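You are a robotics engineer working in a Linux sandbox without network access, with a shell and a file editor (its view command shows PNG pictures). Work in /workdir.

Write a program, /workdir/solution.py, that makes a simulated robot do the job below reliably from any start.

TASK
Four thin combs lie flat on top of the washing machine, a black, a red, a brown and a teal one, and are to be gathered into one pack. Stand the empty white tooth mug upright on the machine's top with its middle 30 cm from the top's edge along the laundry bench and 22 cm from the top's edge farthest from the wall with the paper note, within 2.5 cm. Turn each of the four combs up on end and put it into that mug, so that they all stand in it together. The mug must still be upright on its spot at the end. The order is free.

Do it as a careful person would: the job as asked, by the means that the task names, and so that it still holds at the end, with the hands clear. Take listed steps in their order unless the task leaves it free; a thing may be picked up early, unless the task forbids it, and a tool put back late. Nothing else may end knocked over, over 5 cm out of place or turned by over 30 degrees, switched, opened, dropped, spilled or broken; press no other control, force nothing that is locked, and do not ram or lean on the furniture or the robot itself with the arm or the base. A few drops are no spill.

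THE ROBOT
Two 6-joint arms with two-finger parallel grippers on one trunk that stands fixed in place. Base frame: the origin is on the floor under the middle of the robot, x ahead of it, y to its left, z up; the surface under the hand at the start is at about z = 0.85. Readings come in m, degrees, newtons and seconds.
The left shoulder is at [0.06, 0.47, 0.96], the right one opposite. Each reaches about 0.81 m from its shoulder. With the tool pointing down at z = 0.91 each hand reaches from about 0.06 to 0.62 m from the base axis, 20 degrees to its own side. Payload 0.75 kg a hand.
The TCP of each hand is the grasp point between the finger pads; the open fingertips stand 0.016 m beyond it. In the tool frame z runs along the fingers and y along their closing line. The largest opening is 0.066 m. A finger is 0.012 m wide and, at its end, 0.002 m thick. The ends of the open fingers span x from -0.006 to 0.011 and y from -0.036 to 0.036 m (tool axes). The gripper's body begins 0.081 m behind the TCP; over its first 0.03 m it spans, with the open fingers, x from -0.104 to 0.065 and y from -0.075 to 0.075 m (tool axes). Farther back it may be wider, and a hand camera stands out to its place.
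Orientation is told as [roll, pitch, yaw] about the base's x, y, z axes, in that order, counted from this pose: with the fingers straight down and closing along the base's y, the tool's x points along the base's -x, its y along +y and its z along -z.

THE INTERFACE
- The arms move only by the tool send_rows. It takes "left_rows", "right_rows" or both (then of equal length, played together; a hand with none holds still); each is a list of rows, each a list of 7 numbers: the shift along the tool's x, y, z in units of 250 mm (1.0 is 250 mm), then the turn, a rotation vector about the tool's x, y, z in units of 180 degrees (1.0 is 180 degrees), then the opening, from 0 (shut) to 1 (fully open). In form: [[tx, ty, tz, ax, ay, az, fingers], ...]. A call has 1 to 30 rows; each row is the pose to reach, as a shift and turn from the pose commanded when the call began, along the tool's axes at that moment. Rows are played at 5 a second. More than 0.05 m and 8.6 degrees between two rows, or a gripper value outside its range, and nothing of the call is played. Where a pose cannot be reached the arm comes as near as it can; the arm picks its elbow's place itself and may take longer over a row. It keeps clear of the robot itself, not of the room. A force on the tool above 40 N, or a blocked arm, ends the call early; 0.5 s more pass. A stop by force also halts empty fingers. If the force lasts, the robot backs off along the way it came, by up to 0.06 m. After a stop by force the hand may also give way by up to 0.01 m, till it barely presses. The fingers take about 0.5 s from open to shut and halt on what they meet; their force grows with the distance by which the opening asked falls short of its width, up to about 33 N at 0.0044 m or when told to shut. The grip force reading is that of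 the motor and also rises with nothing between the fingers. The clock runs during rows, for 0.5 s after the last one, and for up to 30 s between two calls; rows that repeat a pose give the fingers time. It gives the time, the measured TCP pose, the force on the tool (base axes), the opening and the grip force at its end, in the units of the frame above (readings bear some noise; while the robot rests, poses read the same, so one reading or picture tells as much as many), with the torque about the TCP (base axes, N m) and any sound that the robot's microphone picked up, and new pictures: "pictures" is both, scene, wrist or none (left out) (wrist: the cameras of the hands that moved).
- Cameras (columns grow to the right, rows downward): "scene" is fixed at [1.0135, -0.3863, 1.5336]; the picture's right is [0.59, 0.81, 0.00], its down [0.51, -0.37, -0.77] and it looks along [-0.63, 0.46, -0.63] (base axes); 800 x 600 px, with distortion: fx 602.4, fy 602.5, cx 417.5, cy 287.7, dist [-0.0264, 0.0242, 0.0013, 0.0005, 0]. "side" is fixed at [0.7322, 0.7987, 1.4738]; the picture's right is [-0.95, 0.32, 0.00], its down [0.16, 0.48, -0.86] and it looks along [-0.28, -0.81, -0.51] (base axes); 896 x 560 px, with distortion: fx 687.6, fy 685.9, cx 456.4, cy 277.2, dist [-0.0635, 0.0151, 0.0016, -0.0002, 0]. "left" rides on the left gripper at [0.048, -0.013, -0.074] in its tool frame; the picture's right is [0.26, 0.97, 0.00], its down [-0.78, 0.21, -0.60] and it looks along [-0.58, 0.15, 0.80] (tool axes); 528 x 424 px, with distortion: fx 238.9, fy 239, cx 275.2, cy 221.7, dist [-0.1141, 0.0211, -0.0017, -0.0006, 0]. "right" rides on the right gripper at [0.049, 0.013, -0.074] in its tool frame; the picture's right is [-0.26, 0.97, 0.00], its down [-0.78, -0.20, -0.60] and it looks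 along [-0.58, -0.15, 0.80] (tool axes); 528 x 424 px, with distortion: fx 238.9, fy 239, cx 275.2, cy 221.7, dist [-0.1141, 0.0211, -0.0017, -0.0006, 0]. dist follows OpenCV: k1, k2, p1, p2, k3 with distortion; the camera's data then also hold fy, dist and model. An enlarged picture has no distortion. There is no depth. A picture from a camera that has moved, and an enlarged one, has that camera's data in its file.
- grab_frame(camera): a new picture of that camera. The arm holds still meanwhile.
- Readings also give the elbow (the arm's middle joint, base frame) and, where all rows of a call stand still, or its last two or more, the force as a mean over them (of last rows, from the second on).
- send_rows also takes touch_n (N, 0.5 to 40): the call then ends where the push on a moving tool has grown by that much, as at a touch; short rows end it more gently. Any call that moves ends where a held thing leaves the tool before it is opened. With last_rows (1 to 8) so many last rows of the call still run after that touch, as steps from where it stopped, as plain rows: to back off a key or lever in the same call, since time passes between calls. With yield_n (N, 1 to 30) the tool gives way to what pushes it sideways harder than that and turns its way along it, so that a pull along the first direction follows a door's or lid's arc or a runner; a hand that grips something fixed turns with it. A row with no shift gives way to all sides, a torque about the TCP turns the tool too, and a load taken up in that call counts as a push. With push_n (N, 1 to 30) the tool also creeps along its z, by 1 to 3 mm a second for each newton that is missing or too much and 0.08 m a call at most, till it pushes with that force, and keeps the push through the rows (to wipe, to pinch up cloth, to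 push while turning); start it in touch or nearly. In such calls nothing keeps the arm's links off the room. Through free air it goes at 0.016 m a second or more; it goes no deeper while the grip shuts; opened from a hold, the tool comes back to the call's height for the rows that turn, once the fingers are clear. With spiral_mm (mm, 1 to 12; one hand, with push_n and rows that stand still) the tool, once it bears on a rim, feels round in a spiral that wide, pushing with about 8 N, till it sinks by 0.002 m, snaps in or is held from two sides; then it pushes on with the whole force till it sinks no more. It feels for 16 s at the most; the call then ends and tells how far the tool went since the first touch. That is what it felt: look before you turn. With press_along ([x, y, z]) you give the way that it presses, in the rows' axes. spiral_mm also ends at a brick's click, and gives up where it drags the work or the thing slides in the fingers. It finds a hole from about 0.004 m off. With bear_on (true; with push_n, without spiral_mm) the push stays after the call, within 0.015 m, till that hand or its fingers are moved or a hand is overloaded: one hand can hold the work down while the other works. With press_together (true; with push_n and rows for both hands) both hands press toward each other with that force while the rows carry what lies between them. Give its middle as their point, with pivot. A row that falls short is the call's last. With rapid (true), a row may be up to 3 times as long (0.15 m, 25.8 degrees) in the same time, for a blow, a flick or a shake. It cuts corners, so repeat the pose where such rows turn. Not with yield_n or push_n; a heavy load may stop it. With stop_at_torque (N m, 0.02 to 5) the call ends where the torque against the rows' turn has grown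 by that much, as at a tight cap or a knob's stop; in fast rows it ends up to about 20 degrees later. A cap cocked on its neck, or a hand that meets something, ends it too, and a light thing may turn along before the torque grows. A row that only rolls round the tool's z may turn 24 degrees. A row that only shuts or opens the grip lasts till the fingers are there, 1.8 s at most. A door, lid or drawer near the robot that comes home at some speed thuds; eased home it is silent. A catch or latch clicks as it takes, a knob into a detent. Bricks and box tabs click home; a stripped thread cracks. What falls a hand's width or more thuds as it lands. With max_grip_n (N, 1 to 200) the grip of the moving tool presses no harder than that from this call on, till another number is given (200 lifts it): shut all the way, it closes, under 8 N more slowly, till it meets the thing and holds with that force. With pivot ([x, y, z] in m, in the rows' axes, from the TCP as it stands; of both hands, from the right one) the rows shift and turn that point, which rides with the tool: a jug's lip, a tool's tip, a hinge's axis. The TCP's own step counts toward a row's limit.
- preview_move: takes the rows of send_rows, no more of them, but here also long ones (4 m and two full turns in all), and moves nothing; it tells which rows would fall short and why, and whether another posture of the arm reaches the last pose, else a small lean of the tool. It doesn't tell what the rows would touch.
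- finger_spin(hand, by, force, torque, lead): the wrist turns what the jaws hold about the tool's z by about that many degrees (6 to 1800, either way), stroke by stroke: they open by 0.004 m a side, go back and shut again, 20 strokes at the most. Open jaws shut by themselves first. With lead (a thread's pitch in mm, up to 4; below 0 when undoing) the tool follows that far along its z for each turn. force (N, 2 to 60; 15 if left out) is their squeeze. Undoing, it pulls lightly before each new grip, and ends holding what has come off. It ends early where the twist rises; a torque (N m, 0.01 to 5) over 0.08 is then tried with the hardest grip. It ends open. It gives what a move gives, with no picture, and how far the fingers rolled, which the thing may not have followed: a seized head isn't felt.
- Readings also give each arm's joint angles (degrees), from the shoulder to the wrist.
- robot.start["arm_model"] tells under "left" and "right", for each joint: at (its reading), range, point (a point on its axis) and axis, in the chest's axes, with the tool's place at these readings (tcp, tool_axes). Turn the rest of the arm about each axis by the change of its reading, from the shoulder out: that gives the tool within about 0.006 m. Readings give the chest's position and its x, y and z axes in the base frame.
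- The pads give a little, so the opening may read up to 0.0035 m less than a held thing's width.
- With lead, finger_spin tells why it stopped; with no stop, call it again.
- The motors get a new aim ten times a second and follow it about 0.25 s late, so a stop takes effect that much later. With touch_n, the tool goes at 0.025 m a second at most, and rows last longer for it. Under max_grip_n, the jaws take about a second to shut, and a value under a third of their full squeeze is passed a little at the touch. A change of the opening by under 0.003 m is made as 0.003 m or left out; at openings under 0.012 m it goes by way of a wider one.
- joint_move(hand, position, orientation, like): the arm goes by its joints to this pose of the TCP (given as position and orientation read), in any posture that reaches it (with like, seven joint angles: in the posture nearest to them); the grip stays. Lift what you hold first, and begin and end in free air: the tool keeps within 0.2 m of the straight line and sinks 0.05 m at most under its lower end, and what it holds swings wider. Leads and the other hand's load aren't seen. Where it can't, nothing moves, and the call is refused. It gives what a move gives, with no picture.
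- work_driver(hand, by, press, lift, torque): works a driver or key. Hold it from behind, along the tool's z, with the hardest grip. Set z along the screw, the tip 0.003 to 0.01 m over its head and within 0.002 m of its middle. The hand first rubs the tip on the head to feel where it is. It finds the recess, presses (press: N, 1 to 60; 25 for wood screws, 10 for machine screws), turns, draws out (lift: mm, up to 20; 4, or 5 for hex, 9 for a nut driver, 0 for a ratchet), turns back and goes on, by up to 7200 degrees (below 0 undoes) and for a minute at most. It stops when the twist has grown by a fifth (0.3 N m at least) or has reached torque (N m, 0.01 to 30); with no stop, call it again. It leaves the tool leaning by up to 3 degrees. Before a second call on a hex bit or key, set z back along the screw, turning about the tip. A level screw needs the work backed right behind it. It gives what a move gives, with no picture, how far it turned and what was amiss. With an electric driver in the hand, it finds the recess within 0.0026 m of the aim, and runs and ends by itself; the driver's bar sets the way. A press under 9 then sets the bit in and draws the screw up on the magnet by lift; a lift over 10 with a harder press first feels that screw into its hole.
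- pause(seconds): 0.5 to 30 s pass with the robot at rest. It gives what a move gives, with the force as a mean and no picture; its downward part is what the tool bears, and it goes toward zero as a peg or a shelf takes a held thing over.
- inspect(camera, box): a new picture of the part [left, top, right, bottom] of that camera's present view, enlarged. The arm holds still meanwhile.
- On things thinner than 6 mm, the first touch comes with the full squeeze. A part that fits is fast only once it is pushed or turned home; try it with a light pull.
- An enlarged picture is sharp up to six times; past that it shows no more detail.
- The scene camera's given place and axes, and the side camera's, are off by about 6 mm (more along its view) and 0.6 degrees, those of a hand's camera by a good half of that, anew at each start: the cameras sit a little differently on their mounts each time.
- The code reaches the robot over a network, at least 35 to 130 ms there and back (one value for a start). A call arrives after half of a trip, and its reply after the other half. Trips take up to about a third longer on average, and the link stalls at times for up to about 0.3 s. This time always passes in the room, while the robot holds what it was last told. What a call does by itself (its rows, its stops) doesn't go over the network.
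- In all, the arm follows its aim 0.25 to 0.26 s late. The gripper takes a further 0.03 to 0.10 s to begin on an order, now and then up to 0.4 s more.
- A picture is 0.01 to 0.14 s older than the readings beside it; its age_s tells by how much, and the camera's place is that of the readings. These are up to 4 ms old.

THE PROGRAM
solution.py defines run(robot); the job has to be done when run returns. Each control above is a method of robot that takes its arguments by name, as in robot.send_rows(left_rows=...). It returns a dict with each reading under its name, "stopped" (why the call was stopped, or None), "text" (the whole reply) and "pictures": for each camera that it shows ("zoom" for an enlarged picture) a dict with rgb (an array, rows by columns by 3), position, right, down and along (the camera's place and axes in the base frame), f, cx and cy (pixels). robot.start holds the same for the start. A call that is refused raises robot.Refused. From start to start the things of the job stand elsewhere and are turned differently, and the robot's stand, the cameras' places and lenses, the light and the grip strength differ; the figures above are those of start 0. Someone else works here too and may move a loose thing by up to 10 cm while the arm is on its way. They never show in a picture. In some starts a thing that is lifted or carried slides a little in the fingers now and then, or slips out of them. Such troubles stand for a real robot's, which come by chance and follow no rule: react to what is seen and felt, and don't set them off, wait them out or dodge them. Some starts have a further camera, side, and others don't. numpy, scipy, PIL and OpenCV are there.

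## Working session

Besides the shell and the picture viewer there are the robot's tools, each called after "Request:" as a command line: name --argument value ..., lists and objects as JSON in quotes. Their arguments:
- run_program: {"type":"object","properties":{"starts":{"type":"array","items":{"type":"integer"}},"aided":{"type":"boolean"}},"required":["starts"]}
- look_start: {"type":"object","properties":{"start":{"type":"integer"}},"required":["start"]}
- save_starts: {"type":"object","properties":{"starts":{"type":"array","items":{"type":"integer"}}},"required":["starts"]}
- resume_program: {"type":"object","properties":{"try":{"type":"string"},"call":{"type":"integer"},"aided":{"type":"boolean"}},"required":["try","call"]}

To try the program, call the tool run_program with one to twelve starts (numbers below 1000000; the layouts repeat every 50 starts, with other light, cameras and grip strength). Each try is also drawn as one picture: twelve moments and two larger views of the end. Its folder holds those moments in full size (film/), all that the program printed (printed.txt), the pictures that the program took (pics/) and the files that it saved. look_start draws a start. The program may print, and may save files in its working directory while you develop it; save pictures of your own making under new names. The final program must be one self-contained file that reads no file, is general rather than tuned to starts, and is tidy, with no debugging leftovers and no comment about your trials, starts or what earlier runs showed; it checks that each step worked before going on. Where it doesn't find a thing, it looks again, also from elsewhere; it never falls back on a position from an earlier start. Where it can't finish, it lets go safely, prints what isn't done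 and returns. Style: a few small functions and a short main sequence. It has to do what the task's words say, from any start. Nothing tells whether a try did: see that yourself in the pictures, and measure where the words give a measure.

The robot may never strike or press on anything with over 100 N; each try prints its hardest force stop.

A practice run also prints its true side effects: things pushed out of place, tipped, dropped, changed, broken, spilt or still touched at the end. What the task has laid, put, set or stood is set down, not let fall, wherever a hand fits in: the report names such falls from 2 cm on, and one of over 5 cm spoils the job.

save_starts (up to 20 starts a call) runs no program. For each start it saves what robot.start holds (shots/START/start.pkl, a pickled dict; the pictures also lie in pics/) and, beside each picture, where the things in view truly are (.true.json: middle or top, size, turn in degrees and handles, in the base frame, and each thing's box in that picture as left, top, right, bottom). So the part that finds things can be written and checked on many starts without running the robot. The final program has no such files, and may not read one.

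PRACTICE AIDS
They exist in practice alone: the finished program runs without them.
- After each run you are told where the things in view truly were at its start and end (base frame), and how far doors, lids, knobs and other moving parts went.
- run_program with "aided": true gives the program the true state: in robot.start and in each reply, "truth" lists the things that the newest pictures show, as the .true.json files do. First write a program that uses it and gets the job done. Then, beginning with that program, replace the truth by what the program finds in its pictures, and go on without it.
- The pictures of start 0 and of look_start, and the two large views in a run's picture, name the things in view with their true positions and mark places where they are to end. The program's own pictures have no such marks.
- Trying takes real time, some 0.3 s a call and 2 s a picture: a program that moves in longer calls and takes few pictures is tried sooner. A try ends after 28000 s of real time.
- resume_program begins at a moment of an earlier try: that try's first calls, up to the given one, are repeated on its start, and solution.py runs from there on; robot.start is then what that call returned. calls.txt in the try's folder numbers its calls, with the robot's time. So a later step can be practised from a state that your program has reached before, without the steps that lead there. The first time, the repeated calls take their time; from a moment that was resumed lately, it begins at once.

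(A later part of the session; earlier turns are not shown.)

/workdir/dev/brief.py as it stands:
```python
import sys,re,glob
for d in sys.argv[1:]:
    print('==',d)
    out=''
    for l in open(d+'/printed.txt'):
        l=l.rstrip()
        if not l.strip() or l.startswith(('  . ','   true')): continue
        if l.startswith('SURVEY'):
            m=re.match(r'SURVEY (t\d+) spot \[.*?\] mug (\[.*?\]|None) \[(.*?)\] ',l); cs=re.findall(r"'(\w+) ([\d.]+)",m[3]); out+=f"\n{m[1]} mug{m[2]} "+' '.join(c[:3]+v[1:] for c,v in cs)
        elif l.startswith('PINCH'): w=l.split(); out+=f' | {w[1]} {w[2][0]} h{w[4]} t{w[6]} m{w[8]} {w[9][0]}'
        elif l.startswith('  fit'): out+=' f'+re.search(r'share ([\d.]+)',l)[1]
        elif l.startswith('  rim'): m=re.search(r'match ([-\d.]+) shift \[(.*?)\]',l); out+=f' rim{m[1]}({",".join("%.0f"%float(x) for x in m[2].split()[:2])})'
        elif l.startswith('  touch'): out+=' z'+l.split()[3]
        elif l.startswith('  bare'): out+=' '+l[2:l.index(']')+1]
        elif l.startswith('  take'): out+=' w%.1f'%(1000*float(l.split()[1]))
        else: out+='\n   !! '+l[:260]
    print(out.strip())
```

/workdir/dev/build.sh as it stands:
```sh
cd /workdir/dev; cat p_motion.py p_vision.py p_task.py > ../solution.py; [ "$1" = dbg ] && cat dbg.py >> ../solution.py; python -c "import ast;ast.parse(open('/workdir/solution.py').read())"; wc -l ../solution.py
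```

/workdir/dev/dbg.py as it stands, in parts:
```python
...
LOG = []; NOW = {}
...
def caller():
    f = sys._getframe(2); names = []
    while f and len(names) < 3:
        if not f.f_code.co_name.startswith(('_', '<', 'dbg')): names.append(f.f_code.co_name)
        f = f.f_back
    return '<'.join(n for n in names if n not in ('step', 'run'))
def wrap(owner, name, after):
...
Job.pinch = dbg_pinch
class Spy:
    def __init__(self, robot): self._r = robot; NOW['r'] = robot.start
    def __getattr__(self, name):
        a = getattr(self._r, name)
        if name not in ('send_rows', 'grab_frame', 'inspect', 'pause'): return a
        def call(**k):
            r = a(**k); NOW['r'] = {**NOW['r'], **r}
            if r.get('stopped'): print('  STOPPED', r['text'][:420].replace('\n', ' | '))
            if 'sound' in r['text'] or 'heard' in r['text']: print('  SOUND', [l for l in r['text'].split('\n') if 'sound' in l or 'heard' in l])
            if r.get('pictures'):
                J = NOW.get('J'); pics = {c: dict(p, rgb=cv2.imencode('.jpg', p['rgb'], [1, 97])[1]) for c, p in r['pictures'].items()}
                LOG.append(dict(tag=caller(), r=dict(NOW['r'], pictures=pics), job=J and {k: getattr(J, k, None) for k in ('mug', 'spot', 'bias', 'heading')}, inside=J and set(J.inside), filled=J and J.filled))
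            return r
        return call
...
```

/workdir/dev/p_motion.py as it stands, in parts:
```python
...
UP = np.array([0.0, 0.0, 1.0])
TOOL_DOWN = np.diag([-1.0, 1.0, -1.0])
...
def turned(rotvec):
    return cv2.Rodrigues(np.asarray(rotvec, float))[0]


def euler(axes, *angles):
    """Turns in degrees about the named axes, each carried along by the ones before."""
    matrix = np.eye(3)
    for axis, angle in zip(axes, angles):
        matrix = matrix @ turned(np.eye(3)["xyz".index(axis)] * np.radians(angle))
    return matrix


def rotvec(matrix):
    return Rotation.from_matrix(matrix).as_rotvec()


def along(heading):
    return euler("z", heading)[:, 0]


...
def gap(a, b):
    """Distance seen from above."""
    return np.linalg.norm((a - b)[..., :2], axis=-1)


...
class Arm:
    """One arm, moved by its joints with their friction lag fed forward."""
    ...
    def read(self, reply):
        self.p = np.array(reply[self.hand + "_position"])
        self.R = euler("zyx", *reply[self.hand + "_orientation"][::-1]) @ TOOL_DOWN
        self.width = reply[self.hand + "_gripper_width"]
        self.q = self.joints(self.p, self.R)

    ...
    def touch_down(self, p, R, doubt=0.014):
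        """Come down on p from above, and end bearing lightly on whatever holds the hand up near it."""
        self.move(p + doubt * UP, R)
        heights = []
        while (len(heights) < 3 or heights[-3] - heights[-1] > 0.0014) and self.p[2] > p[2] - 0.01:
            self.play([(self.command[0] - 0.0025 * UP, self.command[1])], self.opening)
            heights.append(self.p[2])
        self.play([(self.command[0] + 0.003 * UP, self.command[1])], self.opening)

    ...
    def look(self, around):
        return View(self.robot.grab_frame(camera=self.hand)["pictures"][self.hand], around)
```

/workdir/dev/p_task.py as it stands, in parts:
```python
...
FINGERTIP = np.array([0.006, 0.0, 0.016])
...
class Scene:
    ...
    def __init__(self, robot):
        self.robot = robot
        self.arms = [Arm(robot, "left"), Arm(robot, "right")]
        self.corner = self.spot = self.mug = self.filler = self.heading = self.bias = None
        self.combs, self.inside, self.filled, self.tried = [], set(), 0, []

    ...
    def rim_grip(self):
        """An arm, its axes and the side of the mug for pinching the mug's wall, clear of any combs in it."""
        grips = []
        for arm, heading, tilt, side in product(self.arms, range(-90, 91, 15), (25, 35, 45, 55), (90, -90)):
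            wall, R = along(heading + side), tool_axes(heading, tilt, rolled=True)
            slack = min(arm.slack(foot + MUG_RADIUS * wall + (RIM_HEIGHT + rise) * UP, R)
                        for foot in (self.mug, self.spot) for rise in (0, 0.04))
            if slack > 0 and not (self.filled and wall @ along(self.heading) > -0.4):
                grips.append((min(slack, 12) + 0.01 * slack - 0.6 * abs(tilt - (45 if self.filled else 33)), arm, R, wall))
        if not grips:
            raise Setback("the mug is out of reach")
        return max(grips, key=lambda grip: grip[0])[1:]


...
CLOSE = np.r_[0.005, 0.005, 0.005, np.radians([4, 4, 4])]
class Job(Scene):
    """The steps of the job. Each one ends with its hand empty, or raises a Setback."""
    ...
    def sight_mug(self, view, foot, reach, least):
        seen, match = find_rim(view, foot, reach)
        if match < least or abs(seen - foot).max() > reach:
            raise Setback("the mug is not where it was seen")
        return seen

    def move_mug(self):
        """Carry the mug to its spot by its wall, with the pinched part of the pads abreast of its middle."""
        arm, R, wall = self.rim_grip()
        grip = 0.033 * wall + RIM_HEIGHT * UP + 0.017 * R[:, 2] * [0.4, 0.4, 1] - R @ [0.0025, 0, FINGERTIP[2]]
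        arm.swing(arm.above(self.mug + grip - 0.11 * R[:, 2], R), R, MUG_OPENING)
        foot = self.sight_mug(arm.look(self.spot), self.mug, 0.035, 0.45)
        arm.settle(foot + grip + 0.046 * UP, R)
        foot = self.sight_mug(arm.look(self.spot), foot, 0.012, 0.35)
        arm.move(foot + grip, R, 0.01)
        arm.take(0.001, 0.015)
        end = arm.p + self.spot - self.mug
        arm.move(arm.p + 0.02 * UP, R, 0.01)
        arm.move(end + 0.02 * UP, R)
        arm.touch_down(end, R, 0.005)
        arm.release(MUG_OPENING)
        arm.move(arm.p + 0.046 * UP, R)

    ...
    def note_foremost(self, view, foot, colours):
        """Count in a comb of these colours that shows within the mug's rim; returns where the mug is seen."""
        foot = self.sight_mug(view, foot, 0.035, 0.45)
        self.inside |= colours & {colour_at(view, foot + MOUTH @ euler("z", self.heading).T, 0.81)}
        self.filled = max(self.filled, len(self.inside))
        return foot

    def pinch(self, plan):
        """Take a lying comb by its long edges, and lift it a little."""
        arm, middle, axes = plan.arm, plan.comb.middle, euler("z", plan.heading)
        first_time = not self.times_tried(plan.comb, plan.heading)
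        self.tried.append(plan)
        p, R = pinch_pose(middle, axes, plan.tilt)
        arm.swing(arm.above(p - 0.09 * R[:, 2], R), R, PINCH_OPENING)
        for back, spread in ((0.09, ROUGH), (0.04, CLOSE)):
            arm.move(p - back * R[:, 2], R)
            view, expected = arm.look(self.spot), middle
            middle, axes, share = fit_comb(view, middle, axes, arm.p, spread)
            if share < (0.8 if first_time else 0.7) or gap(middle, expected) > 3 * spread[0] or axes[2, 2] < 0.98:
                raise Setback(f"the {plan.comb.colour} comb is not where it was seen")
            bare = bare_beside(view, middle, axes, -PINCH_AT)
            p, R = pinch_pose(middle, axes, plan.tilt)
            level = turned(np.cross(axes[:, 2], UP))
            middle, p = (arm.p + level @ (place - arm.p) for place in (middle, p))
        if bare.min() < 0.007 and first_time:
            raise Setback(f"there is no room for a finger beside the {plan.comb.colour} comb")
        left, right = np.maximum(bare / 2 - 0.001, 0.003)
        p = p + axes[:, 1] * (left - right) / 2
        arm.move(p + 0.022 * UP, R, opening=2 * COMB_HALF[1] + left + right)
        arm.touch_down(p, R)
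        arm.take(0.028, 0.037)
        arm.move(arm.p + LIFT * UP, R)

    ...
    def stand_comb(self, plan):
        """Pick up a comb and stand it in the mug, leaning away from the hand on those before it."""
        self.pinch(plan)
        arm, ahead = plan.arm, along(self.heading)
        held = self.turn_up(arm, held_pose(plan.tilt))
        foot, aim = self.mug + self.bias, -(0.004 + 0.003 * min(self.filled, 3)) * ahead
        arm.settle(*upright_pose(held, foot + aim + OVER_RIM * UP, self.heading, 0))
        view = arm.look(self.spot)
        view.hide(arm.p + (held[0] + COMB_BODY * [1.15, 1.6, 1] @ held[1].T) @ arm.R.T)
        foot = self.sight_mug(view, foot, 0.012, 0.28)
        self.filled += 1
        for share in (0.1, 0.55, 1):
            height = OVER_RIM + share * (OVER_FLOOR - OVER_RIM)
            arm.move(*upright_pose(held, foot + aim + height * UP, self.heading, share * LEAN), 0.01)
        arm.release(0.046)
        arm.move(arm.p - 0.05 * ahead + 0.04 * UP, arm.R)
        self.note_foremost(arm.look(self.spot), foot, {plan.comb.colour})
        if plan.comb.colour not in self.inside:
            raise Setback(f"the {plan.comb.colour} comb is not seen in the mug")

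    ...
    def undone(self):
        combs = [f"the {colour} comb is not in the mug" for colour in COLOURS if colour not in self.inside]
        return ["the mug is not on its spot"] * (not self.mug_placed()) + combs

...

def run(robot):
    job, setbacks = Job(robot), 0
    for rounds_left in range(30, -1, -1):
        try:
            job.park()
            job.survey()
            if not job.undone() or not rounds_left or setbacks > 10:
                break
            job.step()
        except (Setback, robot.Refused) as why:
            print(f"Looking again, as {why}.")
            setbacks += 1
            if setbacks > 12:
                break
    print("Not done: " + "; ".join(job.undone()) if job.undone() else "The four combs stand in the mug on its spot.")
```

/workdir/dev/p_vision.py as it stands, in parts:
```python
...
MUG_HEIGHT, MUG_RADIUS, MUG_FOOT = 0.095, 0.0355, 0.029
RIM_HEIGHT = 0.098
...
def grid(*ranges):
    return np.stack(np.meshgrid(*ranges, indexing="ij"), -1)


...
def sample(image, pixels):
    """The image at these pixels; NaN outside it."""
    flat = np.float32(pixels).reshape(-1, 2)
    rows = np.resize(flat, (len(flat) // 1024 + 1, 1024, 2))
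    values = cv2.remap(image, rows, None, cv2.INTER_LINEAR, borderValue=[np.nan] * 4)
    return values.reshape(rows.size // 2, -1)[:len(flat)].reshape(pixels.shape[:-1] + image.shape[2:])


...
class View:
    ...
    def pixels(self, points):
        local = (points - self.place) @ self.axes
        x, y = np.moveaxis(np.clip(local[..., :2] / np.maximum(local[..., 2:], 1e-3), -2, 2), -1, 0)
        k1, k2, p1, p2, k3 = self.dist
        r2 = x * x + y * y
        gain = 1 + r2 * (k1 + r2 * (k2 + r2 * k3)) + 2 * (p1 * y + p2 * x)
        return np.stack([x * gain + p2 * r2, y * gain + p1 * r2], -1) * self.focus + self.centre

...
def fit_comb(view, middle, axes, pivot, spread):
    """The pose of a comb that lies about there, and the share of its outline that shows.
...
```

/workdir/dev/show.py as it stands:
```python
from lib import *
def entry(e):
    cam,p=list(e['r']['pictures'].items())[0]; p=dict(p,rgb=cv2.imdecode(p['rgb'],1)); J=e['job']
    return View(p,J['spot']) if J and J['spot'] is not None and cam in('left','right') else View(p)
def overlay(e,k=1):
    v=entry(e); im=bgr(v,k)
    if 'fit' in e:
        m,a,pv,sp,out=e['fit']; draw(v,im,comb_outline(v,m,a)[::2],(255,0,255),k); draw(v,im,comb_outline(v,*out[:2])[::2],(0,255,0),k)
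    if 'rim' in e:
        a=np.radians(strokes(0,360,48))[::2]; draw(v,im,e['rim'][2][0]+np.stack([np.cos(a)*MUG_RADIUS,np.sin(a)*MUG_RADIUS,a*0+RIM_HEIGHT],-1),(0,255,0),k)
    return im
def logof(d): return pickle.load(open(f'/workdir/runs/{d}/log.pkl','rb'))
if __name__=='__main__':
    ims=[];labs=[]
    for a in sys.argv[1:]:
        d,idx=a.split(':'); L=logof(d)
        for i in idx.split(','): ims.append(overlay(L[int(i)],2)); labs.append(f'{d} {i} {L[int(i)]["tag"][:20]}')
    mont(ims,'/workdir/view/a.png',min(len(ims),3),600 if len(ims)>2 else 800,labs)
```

```bash
cd /workdir/dev; python brief.py ../runs/015_start* | cut -c1-240
```

```text
== ../runs/015_start13
t6 mug[-191.    4.] bla.89 red.93 bro.94 tea.96 rim0.93(-2,19) rim0.76(4,-4) w6.3 z+0.9
t40 mug[11. -3.] red.79 bla.88 bro.95 tea.96 rim0.89(-2,22) | red l h255 t30 m31 d f1.00 f1.00 z+4.0 w33.0 f0.89 rim0.53(-1,0) rim0.66(-0,2)
t114 mug[11. -3.] bla.88 bro.95 tea.96 | teal l h270 t40 m28 d f0.98 f0.97 bare [20. 16.] z+4.7 w33.0 f0.91 rim0.49(-4,-2) rim0.76(1,-1)
t169 mug[13. -4.] bla.88 bro.95 | brown l h0 t45 m27 d f1.00 f0.99 z+4.6 w32.7 f0.85 rim0.51(-6,-2) rim0.78(-2,1)
t218 mug[12. -3.] bla.89 | black l h348 t15 m25 d f1.00 bare [18. 20.] f1.00 bare [18. 20.] z+5.9 w33.0 f0.83 rim0.46(4,0) rim0.77(-1,0)
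t272 mug[11. -3.] 
   !! The four combs stand in the mug on its spot.
   !! EXP offset [-0.07, 0.04, 0] rim0.87(-9,25) rim0.52(2,-2) w5.7 z+2.1
t306 mug[-73.  42.] 
   !! EXP back rim0.84(-8,26) rim0.55(5,-2) w6.6 z+2.4
t338 mug[6. 7.] 
   !! EXP offset [0.02, -0.08, 0] rim0.70(-12,6) rim0.55(-2,2) w4.5 z+1.2
t377 mug[ 22. -84.] 
   !! EXP back rim0.67(-11,2) rim0.46(0,3) w5.4 z+4.0
t413 mug[2. 3.]
== ../runs/015_start16
t6 mug[-107.    1.] bla.77 red.97 bro.98 tea.99 rim0.82(-18,-17) rim0.73(1,0) w5.8 z+0.9
t46 mug[-1. -3.] bla.77 red.97 bro.98 tea.99 rim0.96(-15,-15) | red l h345 t30 m31 d f1.00 f1.00 z+6.4 w33.0 f0.92 rim0.53(-0,-0) rim0.71(0,2)
t114 mug[-1. -3.] bla.77 bro.98 tea.99 | teal r h354 t30 m19 r f1.00 f1.00 z+1.1 w32.6 z-10.6
t166 mug[ 0. -3.] bla.77 tea.97 bro.98 | teal l h270 t30 m31 d f1.00 f1.00 z+5.7 w32.6
   !!   STOPPED time_s: 187.4 | left_position: [0.4412, 0.0947, 0.9042] | left_orientation: [-0.2, -29.9, -91.0] | left_ft_force: [1.5, -0.6, 0.7] | left_ft_torque: [-0.03, 0.21, -0.08] | left_gripper_width: 0.0 | left_finger_force: 25.6 | 
   !! Looking again, as the left arm did not get there: stopped in row 1 (left hand): the held thing left the tool; the commanded pose is now the measured one.
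t195 mug[ 0. -3.] bla.77 tea.97 bro.98 | teal l h273 t30 m21 d f1.00 f1.00 z+5.8 w32.6 f0.93 rim0.69(-1,-2) rim0.75(2,2)
t250 mug[ 5. -4.] bla.76 bro.98 | brown r h357 t40 m16 r f1.00 f1.00 z+1.1 w32.6 z-11.7
t301 mug[ 4. -4.] bla.76 bro.79 | brown l h270 t30 m31 d f1.00 f1.00 z+5.8 w32.6 f0.90 rim0.53(-4,-1) rim0.70(-2,4)
t358 mug[ 6. -5.] bla.77 | black l h276 t30 m14 d f1.00 f1.00 z+5.8 w32.6 f0.87 rim0.48(-5,-0) rim0.71(0,3)
t414 mug[ 7. -6.] 
   !! The four combs stand in the mug on its spot.
   !! EXP offset [-0.07, 0.04, 0] rim0.57(-22,-10) rim0.50(-0,-4) w4.8 z+3.6
t455 mug[-80.  42.] 
   !! EXP back rim0.65(-15,-16) rim0.48(2,-6) w8.6 z+5.9
t495 mug[ 12. -25.] 
   !! EXP offset [0.02, -0.08, 0] rim0.36(-34,-16)
   !! EXP setback the mug is not where it was seen
t514 mug[ 10. -24.]
== ../runs/015_start17
t6 mug[-129.    4.] red.73 bla.93 bro.95 tea.98 rim0.79(-20,4) rim0.61(4,-4) w5.5 z+5.2
t38 mug[-3. -6.] red.90 bla.90 bro.96 tea.98 rim0.91(-18,8) | brown r h0 t30 m31 d f1.00 f0.96 z-5.6 w33.0 f0.94 rim0.76(-1,0) rim0.88(6,-8)
t109 mug[-2. -1.] bla.67 red.90 tea.98 | teal r h0 t30 m31 d f1.00 f1.00 z-2.8 w33.0 f0.97 rim0.80(-2,-4) rim0.82(8,-8)
t176 mug[ 0. -3.] red.97 bla.84 | red l h0 t30 m19 r f1.00 f1.00 z+4.2 w33.0 z+1.3
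t236 mug[ 0. -2.] bla.87 red.98 | red r h87 t30 m31 d f1.00 f1.00 z-3.7 w33.0 f0.94 rim0.75(-2,-4) rim0.80(6,-8)
t306 mug[-1. -3.] bla.87 | black l h261 t25 m14 r f0.93 f0.91 z+1.9 w33.0 z+3.8
t353 mug[-1. -3.] bla.98 | black r h90 t30 m31 d f1.00 f1.00 z-3.5 w33.0 f0.90 rim0.77(-1,-2) rim0.74(4,-6)
t409 mug[-4.  0.] 
   !! The four combs stand in the mug on its spot.
   !! EXP offset [-0.07, 0.04, 0] rim0.69(-19,1) rim0.57(6,-4) w3.0 z+1.4
t446 mug[-72.  50.] 
   !! EXP back rim0.76(-20,-4) rim0.66(6,-4) w3.2 z+3.3
t478 mug[-17.  -8.] 
   !! EXP offset [0.02, -0.08, 0] rim0.35(-1,8)
   !! EXP setback the mug is not where it was seen
t492 mug[-17.  -8.]
```

```bash
cd /workdir/dev; a=$(grep "^  rim" ../runs/015_start16/printed.txt | tail -1 | awk '{print $NF}'); b=$(grep "^  rim" ../runs/015_start17/printed.txt | tail -1 | awk '{print $NF}'); python show.py 015_start16:$a 015_start17:$b
cat > t_margin.py <<'E'
from show import *
import glob
cv2.setNumThreads(1)
rng=np.random.default_rng(1); cases=[]; rims=[]
for d in sorted(glob.glob('/workdir/runs/01[0135]*')):
    d=d.split('/')[-1]; L=logof(d); S=[]
    for i,e in enumerate(L):
        if 'fit' in e and 'pinch' in e['tag'] and e['fit'][3][0]>0.01 and e['fit'][4][2]>0.95:
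            m,a,pv,sp,out=e['fit']; S.append(np.r_[1000*(out[0]-m),np.degrees(rotvec(out[1]@a.T))]); cases.append((d,i))
        if 'rim' in e and e['rim'][1]>0.02 and e['rim'][2][1]>0.55: rims.append(1000*abs(e['rim'][2][0]-e['rim'][0]).max())
    S=np.array(S); print(d,np.round(abs(S).max(0)))
print('rim first-look',np.percentile(rims,[50,90,99,100]))
ok={}
for k in rng.permutation(len(cases))[:50]:
    d,i=cases[k]; e=logof(d)[i]; v=entry(e); m,a,pv,sp,out=e['fit']
    for size in (0.02,0.03,0.04):
        t=rng.uniform(0,360); ch=np.r_[size*along(t)[:2],rng.normal()*0.008,np.radians(rng.normal(size=3)*3)]
        m2=out[0]+ch[:3]; a2=turned(ch[3:])@out[1]
        for name,s in (('now',sp),('wide',sp*[1.4,1.4,1.5,1.2,1.2,1.2])):
            o=fit_comb(v,m2,a2,pv,s); good=np.linalg.norm(o[0]-out[0])<0.008
            ok.setdefault((size,name),[]).append((good and o[2]>0.8, (not good) and o[2]>0.8))
for k,v in ok.items(): print(k,np.mean(v,0))
E
python t_margin.py
```

```text
010_start1 [14.  9.  8.  2.  2.  2.]
010_start2 [6. 7. 7. 2. 1. 3.]
010_start4 [ 7. 20.  6.  2.  1.  3.]
010_start6 [13.  6.  4.  2.  2.  3.]
011_start11 [15. 21. 10.  1.  4.  5.]
011_start12 [20. 12. 12.  5.  3.  6.]
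011_start26 [10. 11. 13.  4.  1.  5.]
011_start28 [ 3. 19. 11.  3.  2.  3.]
011_start3 [ 5.  7. 16.  2.  2.  5.]
011_start7 [18. 12. 20.  5.  3.  7.]
011_start8 [13.  5. 10.  3.  1.  4.]
011_start9 [10. 14. 16.  4.  3.  6.]
013_start13 [10. 12. 11.  2.  2.  1.]
013_start14 [11. 11. 12.  4.  2.  5.]
013_start15 [13. 20. 13.  2.  2.  3.]
013_start16 [ 9. 13. 10.  3.  4.  2.]
013_start17 [18. 13. 15.  4.  4.  6.]
013_start18 [32. 13.  7.  3.  2.  3.]
013_start19 [ 7.  7. 12.  1.  2.  2.]
013_start20 [14. 19. 11.  2.  3.  5.]
015_start13 [12. 18. 10.  2.  2.  1.]
015_start16 [22. 23. 11.  3.  4.  2.]
015_start17 [19. 18. 15.  4.  4.  6.]
rim first-look [ 7.   16.75 24.3  26.5 ]
(0.02, 'now') [1. 0.]
(0.02, 'wide') [1. 0.]
(0.03, 'now') [1. 0.]
(0.03, 'wide') [1. 0.]
(0.04, 'now') [1. 0.]
(0.04, 'wide') [1. 0.]
```

View /workdir/view/a.png

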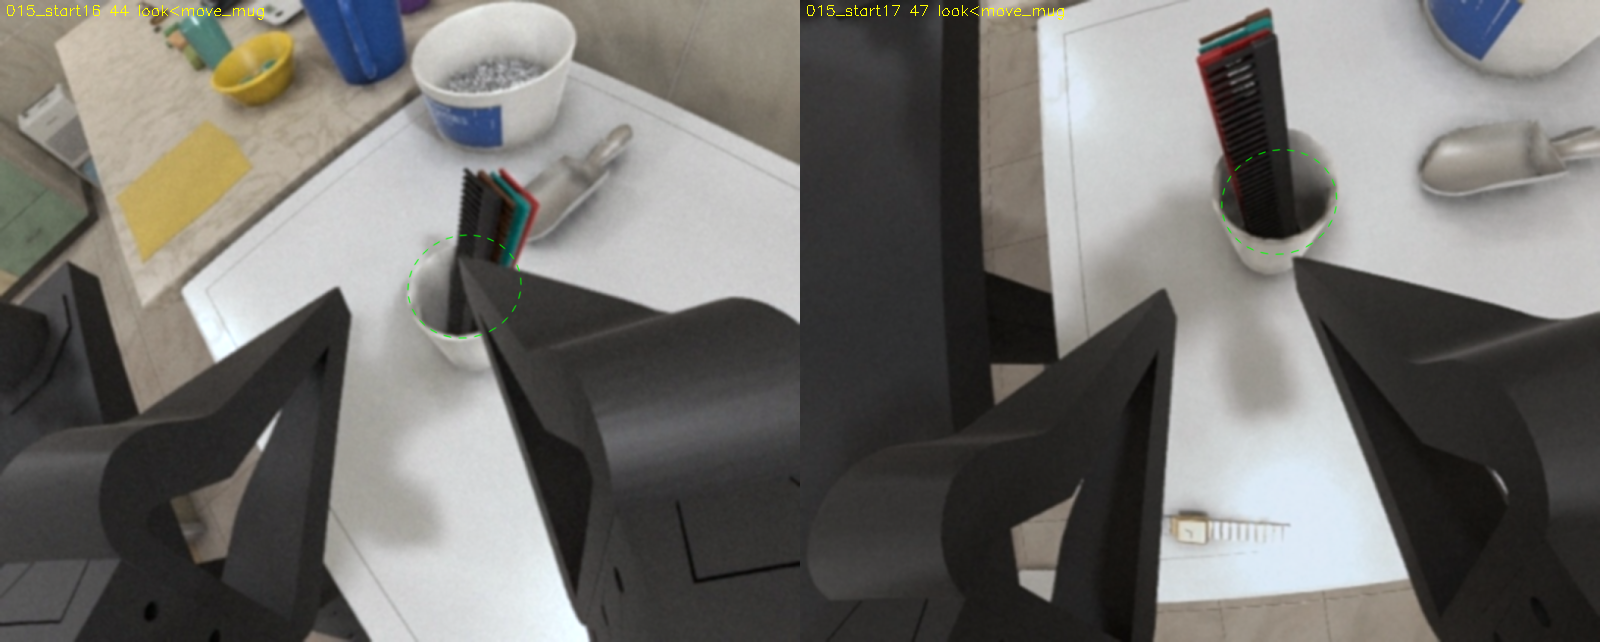

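```bash
cd /workdir/dev; cat > t_rim4.py <<'E'
from show import *
import glob
cv2.setNumThreads(1)
ring=np.array([along(h) for h in range(0,360,6)])
def maps(view,middle,reach,gates):
    steps=np.arange(-reach,reach+1e-6,0.002); shifts=grid(steps,steps,np.linspace(-0.012,0.012,7)).reshape(-1,3)
    inner,rim,outer=(sample(view.white,view.pixels(middle+shifts[:,None]+RIM_HEIGHT*UP+r*ring)) for r in MUG_RADIUS+np.array([-0.0033,0,0.0033]))
    base=np.tanh((rim-inner)/0.15)+0.5*np.tanh((rim-outer)/0.15)
    return shifts,[np.nan_to_num(base*np.clip((rim-a)/(b-a),0,1)).mean(1)-200*shifts[:,2]**2 for a,b in gates]
gates=[(0.6,0.8),(0.5,0.7),(0.45,0.6),(0.35,0.5)]
R=[]
for d in sorted(glob.glob('/workdir/runs/01[1345]*')):
    d=d.split('/')[-1]; L=logof(d); n=0
    for i,e in enumerate(L):
        if 'rim' in e and e['rim'][1]>0.02:
            n+=1
            if d[:3]=='014' and n%3: continue
            v=entry(e); m,reach,out=e['rim']; sh,ms=maps(v,m,0.044,gates)
            near=gap(m+sh,out[0])<0.004; far=gap(m+sh,out[0])>0.009
            row=[(x[near].max(),x[far].max()) for x in ms]
            if out[1]<0.45: print(d,i,'%.2f'%out[1],[('%.2f'%x.max(),np.round(1000*sh[x.argmax()]).astype(int).tolist()) for x in ms])
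            else: R.append(row)
R=np.array(R); print(len(R))
for k,g in enumerate(gates): print(g,'true min/5%',R[:,k,0].min().round(2),np.percentile(R[:,k,0],5).round(2),'false max/95%',R[:,k,1].max().round(2),np.percentile(R[:,k,1],95).round(2),'margin min',(R[:,k,0]-R[:,k,1]).min().round(2))
E
python t_rim4.py
```

```text
015_start16 44 0.36 [('0.36', [-34, -14, -8]), ('0.37', [-34, -16, -4]), ('0.37', [-34, -16, -4]), ('0.38', [-34, -16, -4])]
015_start17 47 0.35 [('0.34', [-2, 8, 12]), ('0.47', [-2, 8, 12]), ('0.49', [-2, 8, 12]), ('0.50', [-2, 8, 12])]
138
(0.6, 0.8) true min/5% 0.54 0.65 false max/95% 0.54 0.47 margin min 0.16
(0.5, 0.7) true min/5% 0.59 0.66 false max/95% 0.57 0.48 margin min 0.17
(0.45, 0.6) true min/5% 0.6 0.67 false max/95% 0.58 0.49 margin min 0.16
(0.35, 0.5) true min/5% 0.6 0.67 false max/95% 0.58 0.5 margin min 0.15
```

```bash
cd /workdir/dev; cat > t_slide.py <<'E'
from show import *
import glob,sys
cv2.setNumThreads(1)
for d in sorted(sum([glob.glob('/workdir/runs/'+a) for a in sys.argv[1:]],[])):
    d=d.split('/')[-1]; L=logof(d); s=''
    for i,e in enumerate(L):
        if 'fit' in e and 'turn_up' in e['tag'] and e['fit'][4][2]>0.75 and i+1<len(L) and 'rim' in L[i+1]:
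            m,a,pv,sp,out=e['fit']; h=list(e['r']['pictures'])[0]
            tip=1000*((out[0]+0.083*out[1][:,0])-(m+0.083*a[:,0]))@a
            pose=lambda r:(np.array(r[h+'_position']),euler('zyx',*r[h+'_orientation'][::-1])@TOOL_DOWN)
            p0,R0=pose(e['r']); p1,R1=pose(L[i+1]['r'])
            m1=p1+R1@R0.T@(out[0]-p0); a1=R1@R0.T@out[1]
            o=fit_comb(entry(L[i+1]),m1,a1,p1+R1@FINGERTIP,CLOSE)
            t2=1000*((o[0]+0.083*o[1][:,0])-(m1+0.083*a1[:,0]))@a1
            s+=' | %d,%d,%d > %.2f %d,%d,%d'%(*np.round(tip),o[2],*np.round(t2))
    print(d[:3],d[9:],s)
E
python t_slide.py '011*' '013*' '015*'
```

```text
011 11  | -3,1,-1 > 0.56 -1,-2,27 | 1,2,1 > 0.54 6,11,24 | -3,-2,-1 > 0.50 -1,11,22 | -4,3,-1 > 0.55 -1,5,22
011 12  | 0,-3,-4 > 0.59 0,3,28 | 1,-5,-3 > 0.44 1,-4,28 | 2,-2,-4 > 0.57 -1,2,27 | 1,-2,-5 > 0.58 0,3,23
011 26  | -1,-1,-6 > 0.56 0,3,30 | 0,1,-7 > 0.63 0,4,24 | -1,-1,-7 > 0.56 1,-5,24 | 3,-2,-8 > 0.60 1,0,21
011 28  | 0,-1,-9 > 0.57 -1,0,29 | 0,-6,-5 > 0.59 -2,-3,27 | -3,0,-16 > 0.48 0,0,23 | -2,-2,-6 > 0.55 3,-2,23
011 3  | -1,-5,-11 > 0.51 4,0,29 | -3,-4,-12 > 0.59 0,5,29 | -3,2,-13 > 0.53 3,1,23 | -5,-1,-13 > 0.53 1,6,23
011 7  | -3,-1,-9 > 0.78 0,0,0 | -2,-3,-9 > 0.66 0,0,-1 | 5,-3,-13 > 0.43 -6,18,24 | 1,0,-10 > 0.48 -4,13,23
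011 8  | -3,4,-7 > 0.50 1,3,28 | -3,1,-7 > 0.58 2,10,27 | -2,0,-7 > 0.49 -4,9,23 | 0,5,-7 > 0.57 0,7,22
011 9  | -2,-1,-12 > 0.53 3,3,29 | -2,2,-5 > 0.46 -1,-3,30 | 2,0,-5 > 0.47 0,-6,25 | 1,-2,-15 > 0.52 0,-8,21
013 13  | 0,-1,-5 > 0.50 0,1,30 | 2,-3,-5 > 0.54 2,2,26 | -1,0,-4 > 0.52 1,-1,25 | 0,-3,-4 > 0.54 1,1,18
013 14  | -1,4,-10 > 0.58 -1,4,30 | -2,0,-18 > 0.56 -1,-4,24 | -1,-3,-8 > 0.50 0,-6,24 | -1,-2,-14 > 0.53 4,-1,17
013 15  | 0,-3,-7 > 0.82 0,-1,-1 | 0,-1,-7 > 0.46 -1,9,29 | -1,-2,-8 > 0.55 0,2,24 | 0,3,-9 > 0.47 2,2,19
013 16  | -1,-1,-7 > 0.56 2,3,28 | -2,0,-8 > 0.57 6,0,27 | -1,0,-15 > 0.53 2,-2,23 | 20,3,-25 > 0.63 4,-2,20
013 17  | 0,3,4 > 0.47 1,0,30 | 4,1,6 > 0.52 0,10,27 | -4,2,1 > 0.57 -2,10,25 | -4,1,1 > 0.57 0,7,25
013 18  | -1,3,-2 > 0.62 3,3,29 | 4,-3,-2 > 0.65 -2,1,0 | 1,-3,-5 > 0.51 3,0,23 | -1,2,-3 > 0.56 3,2,21
013 19  | -2,2,0 > 0.56 0,7,29 | -1,-1,0 > 0.53 2,12,27 | -2,1,0 > 0.60 -2,10,23 | -3,1,-1 > 0.62 1,7,20
013 20  | -4,-3,-9 > 0.53 1,0,29 | -1,-2,-5 > 0.54 2,11,27 | -2,-2,-7 > 0.62 -4,4,18 | -4,-1,-7 > 0.58 0,8,19
015 13  | 0,-3,-6 > 0.53 5,2,31 | -3,-3,-6 > 0.55 -1,-2,28 | 3,0,-5 > 0.65 -4,-1,24 | 5,-4,-6 > 0.55 1,-5,17
015 16  | 0,-2,-7 > 0.51 2,1,29 | 0,0,-7 > 0.44 2,-1,26 | 0,0,-9 > 0.55 -1,0,26 | 1,1,-19 > 0.56 0,-2,24
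015 17  | 2,0,4 > 0.46 5,-1,28 | 0,0,4 > 0.59 -4,6,30 | -5,0,1 > 0.57 0,2,26 | -5,0,0 > 0.58 -1,10,25
```

```bash
cd /workdir/dev; python - <<'E'
def sub(f,a,b):
    s=open(f).read(); assert s.count(a)==1,(f,a,s.count(a)); open(f,'w').write(s.replace(a,b))
sub('p_motion.py',"self.p[2] > p[2] - 0.01:","self.p[2] > p[2] - 0.018:")
sub('p_task.py',"gap(middle, expected) > 3 * spread[0]","gap(middle, expected) > 4 * spread[0]")
sub('p_task.py',"self.sight_mug(arm.look(self.spot), self.mug, 0.035, 0.45)","self.sight_mug(arm.look(self.spot), self.mug, 0.044, 0.45)")
sub('p_task.py',"self.sight_mug(arm.look(self.spot), foot, 0.012, 0.35)","self.sight_mug(arm.look(self.spot), foot, 0.014, 0.35)")
sub('p_task.py',"self.sight_mug(view, foot, 0.035, 0.45)","self.sight_mug(view, foot, 0.044, 0.45)")
sub('p_task.py',"self.sight_mug(view, foot, 0.012, 0.28)","self.sight_mug(view, foot, 0.014, 0.28)")
sub('p_task.py',"self.combs, self.inside, self.filled, self.tried = [], set(), 0, []","self.combs, self.inside, self.tried = [], set(), []\n        self.filled = self.setbacks = 0")
sub('p_task.py','''                grips.append((min(slack, 12) + 0.01 * slack - 0.6 * abs(tilt - (45 if self.filled else 33)), arm, R, wall))
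''','''                merit = min(slack, 12) + 0.01 * slack - 0.6 * abs(tilt - (45 if self.filled else 33))
                grips.append((merit + np.random.uniform(0, self.setbacks), arm, R, wall))
''')
sub('p_task.py','''"""An arm, its axes and the side of the mug for pinching the mug's wall, clear of any combs in it."""''','''"""An arm, its axes and a side for pinching the mug's wall, clear of combs in it; varied after setbacks."""''')
s=open('p_task.py').read()
s=s[:s.index('def run(robot):')].rstrip('\n')+'''

    def attempt(self, action):
        try:
            action()
            return True
        except (Setback, self.robot.Refused) as why:
            print(f"Looking again, as {why}.")
            self.setbacks += 1
            return False


def run(robot):
    job = Job(robot)
    for rounds_left in reversed(range(36)):
        seen = job.attempt(job.park) and job.attempt(job.survey)
        if (seen and not job.undone()) or not rounds_left or job.setbacks > 14:
            break
        if seen:
            job.attempt(job.step)
    job.attempt(job.park)
    print("Not done: " + "; ".join(job.undone()) if job.undone() else "The four combs stand in the mug on its spot.")
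'''
open('p_task.py','w').write(s)
sub('dbg.py',"if n not in ('step', 'run')","if n not in ('step', 'run', 'attempt')")
sub('dbg.py',"class Spy:",'''_release = Arm.release
def dbg_release(arm, opening):
    if sys._getframe(1).f_code.co_name == 'stand_comb':
        arm.look(NOW['J'].spot); LOG[-1]['bottom'] = {k: sys._getframe(1).f_locals[k] for k in ('foot', 'held')}
    return _release(arm, opening)
Arm.release = dbg_release
class Spy:''')
E
sh build.sh dbg
cat > verdict.py <<'E'
import sys,re,glob,os
print(os.listdir(sys.argv[1]))
E
python verdict.py ../runs/013_start13
```

```text
905 ../solution.py
['film', 'calls.txt', 'solution.py', 'printed.txt', 'moves.pkl', 'pics', 'log.pkl', 'film.png']
```

Request:
run_program --starts '[21,22,23,24,25,27,29,30,31,32]'

```text
start 21: the program ran to its end; ended at 389 s after 259 calls; force stops 0; side effects: none; picture: runs/016_start21/film.png
truly, at the start (base frame, m): tooth mug middle [0.446, 0.008, 0.899], turned -9.0 degrees; washing machine top top [0.65, 0.11, 0.85], turned -90.0 degrees; comb middle [0.499, -0.172, 0.852], turned 5.0 degrees; comb middle [0.482, -0.1, 0.852], turned 0.0 degrees; comb middle [0.474, 0.14, 0.852], turned -24.0 degrees; comb middle [0.617, 0.186, 0.852], turned -76.0 degrees; wristwatch middle [0.515, -0.237, 0.855], turned 170.0 degrees; washing machine soap drawer middle [0.427, -0.158, 0.742], slid to 0.0 (shut 0.0, open 0.2)
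truly, at the end (base frame, m): tooth mug middle [0.539, -0.003, 0.899], turned -2.0 degrees; washing machine top top [0.65, 0.11, 0.85], turned -90.0 degrees; comb middle [0.554, 0.006, 0.934], turned -149.0 degrees; comb middle [0.558, 0.007, 0.934], turned -149.0 degrees; comb middle [0.549, 0.003, 0.934], turned 31.0 degrees; comb middle [0.546, 0.001, 0.934], turned 31.0 degrees; wristwatch middle [0.515, -0.237, 0.855], turned 170.0 degrees; cleaning cloth middle [0.387, 0.508, 0.851], its own corners [[0.271, 0.617, 0.851], [0.277, 0.399, 0.851], [0.497, 0.404, 0.851], [0.491, 0.622, 0.851]], 100% lying open
truly, parts that move: washing machine soap drawer slides from 0 (shut) to 200 (open) mm: 0 at the start, 0 to 0 on the way, 0 at the end

start 22: the program ran to its end; ended at 438 s after 290 calls; force stops 0; side effects: none; picture: runs/016_start22/film.png
truly, at the start (base frame, m): tooth mug middle [0.39, 0.035, 0.899], turned -90.0 degrees; washing machine top top [0.65, 0.11, 0.85], turned -90.0 degrees; comb middle [0.471, -0.118, 0.852], turned 179.0 degrees; comb middle [0.45, -0.065, 0.852], turned 0.0 degrees; comb middle [0.489, 0.146, 0.852], turned -98.0 degrees; comb middle [0.45, 0.274, 0.852], turned -175.0 degrees; wristwatch middle [0.483, -0.202, 0.855], turned 170.0 degrees; washing machine soap drawer middle [0.427, -0.158, 0.742], slid to 0.0 (shut 0.0, open 0.2)
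truly, at the end (base frame, m): tooth mug middle [0.539, 0.008, 0.899], turned -98.0 degrees; washing machine top top [0.65, 0.11, 0.85], turned -90.0 degrees; comb middle [0.546, 0.004, 0.934], turned 151.0 degrees; comb middle [0.55, 0.002, 0.934], turned 151.0 degrees; comb middle [0.554, -0.001, 0.934], turned 151.0 degrees; comb middle [0.558, -0.004, 0.934], turned -29.0 degrees; wristwatch middle [0.483, -0.202, 0.855], turned 170.0 degrees; cleaning cloth middle [0.387, 0.508, 0.851], its own corners [[0.271, 0.617, 0.851], [0.277, 0.399, 0.851], [0.497, 0.404, 0.851], [0.491, 0.622, 0.851]], 100% lying open
truly, parts that move: washing machine soap drawer slides from 0 (shut) to 200 (open) mm: 0 at the start, 0 to 0 on the way, 0 at the end

start 23: the program ran to its end; ended at 387 s after 254 calls; force stops 0; side effects: none; picture: runs/016_start23/film.png
truly, at the start (base frame, m): tooth mug middle [0.469, 0.016, 0.899], turned -11.0 degrees; washing machine top top [0.7, 0.11, 0.85], turned -90.0 degrees; comb middle [0.508, -0.173, 0.852], turned -7.0 degrees; comb middle [0.461, -0.092, 0.852], turned 15.0 degrees; comb middle [0.506, 0.148, 0.852], turned 19.0 degrees; comb middle [0.54, 0.231, 0.852], turned 0.0 degrees; wristwatch middle [0.488, -0.237, 0.855], turned 170.0 degrees
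truly, at the end (base frame, m): tooth mug middle [0.587, -0.003, 0.899], turned -12.0 degrees; washing machine top top [0.7, 0.11, 0.85], turned -90.0 degrees; comb middle [0.606, 0.007, 0.934], turned -154.0 degrees; comb middle [0.602, 0.005, 0.934], turned -154.0 degrees; comb middle [0.593, 0.002, 0.934], turned 31.0 degrees; comb middle [0.598, 0.003, 0.934], turned 26.0 degrees; wristwatch middle [0.488, -0.237, 0.855], turned 170.0 degrees

start 24: the program ran to its end; ended at 455 s after 299 calls; force stops 1, the hardest at 40 N; side effects: none; picture: runs/016_start24/film.png
truly, at the start (base frame, m): tooth mug middle [0.44, 0.033, 0.899], turned -90.0 degrees; washing machine top top [0.7, 0.11, 0.85], turned -90.0 degrees; comb middle [0.5, -0.137, 0.852], turned 0.0 degrees; comb middle [0.5, -0.067, 0.852], turned 0.0 degrees; comb middle [0.498, 0.174, 0.852], turned -2.0 degrees; comb middle [0.523, 0.269, 0.852], turned 12.0 degrees; wristwatch middle [0.533, -0.204, 0.855], turned 170.0 degrees; cleaning cloth middle [0.437, 0.508, 0.851], its own corners [[0.321, 0.617, 0.851], [0.327, 0.399, 0.851], [0.547, 0.404, 0.851], [0.541, 0.622, 0.851]], 100% lying open
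truly, at the end (base frame, m): tooth mug middle [0.584, 0.008, 0.899], turned -84.0 degrees; washing machine top top [0.7, 0.11, 0.85], turned -90.0 degrees; comb middle [0.603, 0.019, 0.934], turned -153.0 degrees; comb middle [0.599, 0.016, 0.934], turned -153.0 degrees; comb middle [0.595, 0.014, 0.934], turned 27.0 degrees; comb middle [0.591, 0.012, 0.934], turned 28.0 degrees; wristwatch middle [0.533, -0.204, 0.855], turned 170.0 degrees

start 25: the program ran to its end; ended at 388 s after 247 calls; force stops 0; side effects: none; picture: runs/016_start25/film.png
truly, at the start (base frame, m): tooth mug middle [0.423, -0.049, 0.899], turned -150.0 degrees; washing machine top top [0.6, 0.11, 0.85], turned -90.0 degrees; comb middle [0.4, -0.219, 0.852], turned 0.0 degrees; comb middle [0.4, -0.149, 0.852], turned 0.0 degrees; comb middle [0.424, 0.087, 0.852], turned 175.0 degrees; comb middle [0.458, 0.23, 0.852], turned -3.0 degrees; wristwatch middle [0.433, -0.286, 0.855], turned 170.0 degrees; washing machine soap drawer middle [0.377, -0.158, 0.742], slid to 0.0 (shut 0.0, open 0.2)
truly, at the end (base frame, m): tooth mug middle [0.483, -0.004, 0.899], turned -150.0 degrees; washing machine top top [0.6, 0.11, 0.85], turned -90.0 degrees; comb middle [0.497, 0.006, 0.934], turned -148.0 degrees; comb middle [0.501, 0.008, 0.934], turned -148.0 degrees; comb middle [0.492, -0.004, 0.935], turned -162.0 degrees; comb middle [0.493, 0.003, 0.934], turned 32.0 degrees; wristwatch middle [0.433, -0.286, 0.855], turned 170.0 degrees; cleaning cloth middle [0.337, 0.508, 0.851], its own corners [[0.221, 0.617, 0.851], [0.227, 0.399, 0.851], [0.447, 0.404, 0.851], [0.441, 0.622, 0.851]], 100% lying open; washing machine soap drawer middle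 [0.377, -0.158, 0.742], slid to 0.0 (shut 0.0, open 0.2)
truly, parts that move: washing machine soap drawer slides from 0 (shut) to 200 (open) mm: 0 at the start, 0 to 0 on the way, 0 at the end; washing machine program dial turns from 0 (shut) to 315 (open) degrees: -0 at the start, -0 to -0 on the way, -0 at the end

start 27: the program ran to its end; ended at 373 s after 241 calls; force stops 0; side effects: none; picture: runs/016_start27/film.png
truly, at the start (base frame, m): tooth mug middle [0.368, 0.001, 0.899], turned -178.0 degrees; washing machine top top [0.65, 0.11, 0.85], turned -90.0 degrees; comb middle [0.461, -0.163, 0.852], turned -169.0 degrees; comb middle [0.38, -0.085, 0.852], turned -9.0 degrees; comb middle [0.444, 0.13, 0.852], turned 172.0 degrees; comb middle [0.444, 0.225, 0.852], turned -164.0 degrees; wristwatch middle [0.446, -0.237, 0.855], turned 170.0 degrees
truly, at the end (base frame, m): tooth mug middle [0.534, 0.004, 0.899], turned -175.0 degrees; washing machine top top [0.65, 0.11, 0.85], turned -90.0 degrees; comb middle [0.548, 0.012, 0.934], turned 29.0 degrees; comb middle [0.552, 0.014, 0.934], turned -151.0 degrees; comb middle [0.544, 0.009, 0.934], turned -151.0 degrees; comb middle [0.538, 0.012, 0.935], turned -138.0 degrees; wristwatch middle [0.446, -0.237, 0.855], turned 170.0 degrees; cleaning cloth middle [0.387, 0.508, 0.851], its own corners [[0.271, 0.617, 0.851], [0.277, 0.399, 0.851], [0.497, 0.404, 0.851], [0.491, 0.622, 0.851]], 100% lying open

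start 29: the program ran to its end; ended at 283 s after 179 calls; force stops 0; side effects: none; picture: runs/016_start29/film.png
truly, at the start (base frame, m): tooth mug middle [0.358, -0.081, 0.899], turned 133.0 degrees; washing machine top top [0.6, 0.06, 0.85], turned -90.0 degrees; comb middle [0.408, -0.246, 0.852], turned 4.0 degrees; comb middle [0.4, -0.19, 0.852], turned 0.0 degrees; comb middle [0.432, 0.043, 0.852], turned -7.0 degrees; comb middle [0.396, 0.189, 0.852], turned 64.0 degrees; wristwatch middle [0.433, -0.327, 0.855], turned 170.0 degrees
truly, at the end (base frame, m): tooth mug middle [0.492, -0.061, 0.899], turned 136.0 degrees; washing machine top top [0.6, 0.06, 0.85], turned -90.0 degrees; comb middle [0.51, -0.048, 0.934], turned -149.0 degrees; comb middle [0.506, -0.052, 0.934], turned -149.0 degrees; comb middle [0.5, -0.057, 0.936], turned -152.0 degrees; comb middle [0.502, -0.054, 0.934], turned -149.0 degrees; cleaning cloth middle [0.337, 0.458, 0.851], its own corners [[0.221, 0.567, 0.851], [0.227, 0.349, 0.851], [0.447, 0.354, 0.851], [0.441, 0.572, 0.851]], 100% lying open; wristwatch middle [0.433, -0.327, 0.855], turned 170.0 degrees; washing machine soap drawer middle [0.377, -0.208, 0.742], slid to 0.0 (shut 0.0, open 0.2)
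truly, parts that move: washing machine soap drawer slides from 0 (shut) to 200 (open) mm: 0 at the start, 0 to 0 on the way, 0 at the end

start 30: the program ran to its end; ended at 335 s after 204 calls; force stops 0; side effects: none; picture: runs/016_start30/film.png
truly, at the start (base frame, m): tooth mug middle [0.459, -0.051, 0.899], turned -156.0 degrees; washing machine top top [0.7, 0.06, 0.85], turned -90.0 degrees; comb middle [0.539, -0.22, 0.852], turned 0.0 degrees; comb middle [0.539, -0.15, 0.852], turned 0.0 degrees; comb middle [0.588, 0.053, 0.852], turned 13.0 degrees; comb middle [0.515, 0.165, 0.852], turned -152.0 degrees; wristwatch middle [0.572, -0.287, 0.855], turned 170.0 degrees
truly, at the end (base frame, m): tooth mug middle [0.58, -0.052, 0.899], turned -157.0 degrees; washing machine top top [0.7, 0.06, 0.85], turned -90.0 degrees; comb middle [0.6, -0.043, 0.934], turned -156.0 degrees; comb middle [0.595, -0.045, 0.934], turned -156.0 degrees; comb middle [0.587, -0.048, 0.934], turned -156.0 degrees; comb middle [0.591, -0.046, 0.934], turned -156.0 degrees; cleaning cloth middle [0.437, 0.458, 0.851], its own corners [[0.321, 0.567, 0.851], [0.327, 0.349, 0.851], [0.547, 0.354, 0.851], [0.541, 0.572, 0.851]], 100% lying open

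start 31: the program ran to its end; ended at 385 s after 245 calls; force stops 0; side effects: none; picture: runs/016_start31/film.png
truly, at the start (base frame, m): tooth mug middle [0.44, -0.015, 0.899], turned -90.0 degrees; washing machine top top [0.7, 0.06, 0.85], turned -90.0 degrees; comb middle [0.518, -0.18, 0.852], turned -169.0 degrees; comb middle [0.5, -0.115, 0.852], turned 0.0 degrees; comb middle [0.582, 0.069, 0.852], turned 141.0 degrees; comb middle [0.5, 0.215, 0.852], turned 0.0 degrees; wristwatch middle [0.533, -0.252, 0.855], turned 170.0 degrees
truly, at the end (base frame, m): tooth mug middle [0.593, -0.053, 0.899], turned -89.0 degrees; washing machine top top [0.7, 0.06, 0.85], turned -90.0 degrees; comb middle [0.612, -0.043, 0.934], turned 24.0 degrees; comb middle [0.608, -0.045, 0.934], turned -156.0 degrees; comb middle [0.599, -0.049, 0.934], turned -156.0 degrees; comb middle [0.603, -0.047, 0.934], turned 24.0 degrees; cleaning cloth middle [0.437, 0.458, 0.851], its own corners [[0.321, 0.567, 0.851], [0.327, 0.349, 0.851], [0.547, 0.354, 0.851], [0.541, 0.572, 0.851]], 100% lying open; wristwatch middle [0.533, -0.252, 0.855], turned 170.0 degrees

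start 32: the program ran to its end; ended at 425 s after 271 calls; force stops 0; side effects: none; picture: runs/016_start32/film.png
truly, at the start (base frame, m): tooth mug middle [0.372, 0.011, 0.899], turned -3.0 degrees; washing machine top top [0.6, 0.11, 0.85], turned -90.0 degrees; comb middle [0.45, -0.16, 0.852], turned 2.0 degrees; comb middle [0.347, -0.089, 0.852], turned 5.0 degrees; comb middle [0.456, 0.116, 0.852], turned 36.0 degrees; comb middle [0.438, 0.247, 0.852], turned -174.0 degrees; wristwatch middle [0.459, -0.237, 0.855], turned 170.0 degrees
truly, at the end (base frame, m): tooth mug middle [0.492, 0.001, 0.899], turned -3.0 degrees; washing machine top top [0.6, 0.11, 0.85], turned -90.0 degrees; comb middle [0.508, 0.009, 0.934], turned -149.0 degrees; comb middle [0.512, 0.011, 0.934], turned -149.0 degrees; comb middle [0.503, 0.007, 0.934], turned -149.0 degrees; comb middle [0.5, 0.005, 0.934], turned -149.0 degrees; wristwatch middle [0.459, -0.237, 0.855], turned 170.0 degrees; cleaning cloth middle [0.337, 0.508, 0.851], its own corners [[0.221, 0.617, 0.851], [0.227, 0.399, 0.851], [0.447, 0.404, 0.851], [0.441, 0.622, 0.851]], 100% lying open; washing machine soap drawer middle [0.377, -0.158, 0.742], slid to 0.0 (shut 0.0, open 0.2)
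truly, parts that move: washing machine soap drawer slides from 0 (shut) to 200 (open) mm: 0 at the start, 0 to 0 on the way, 0 at the end
```

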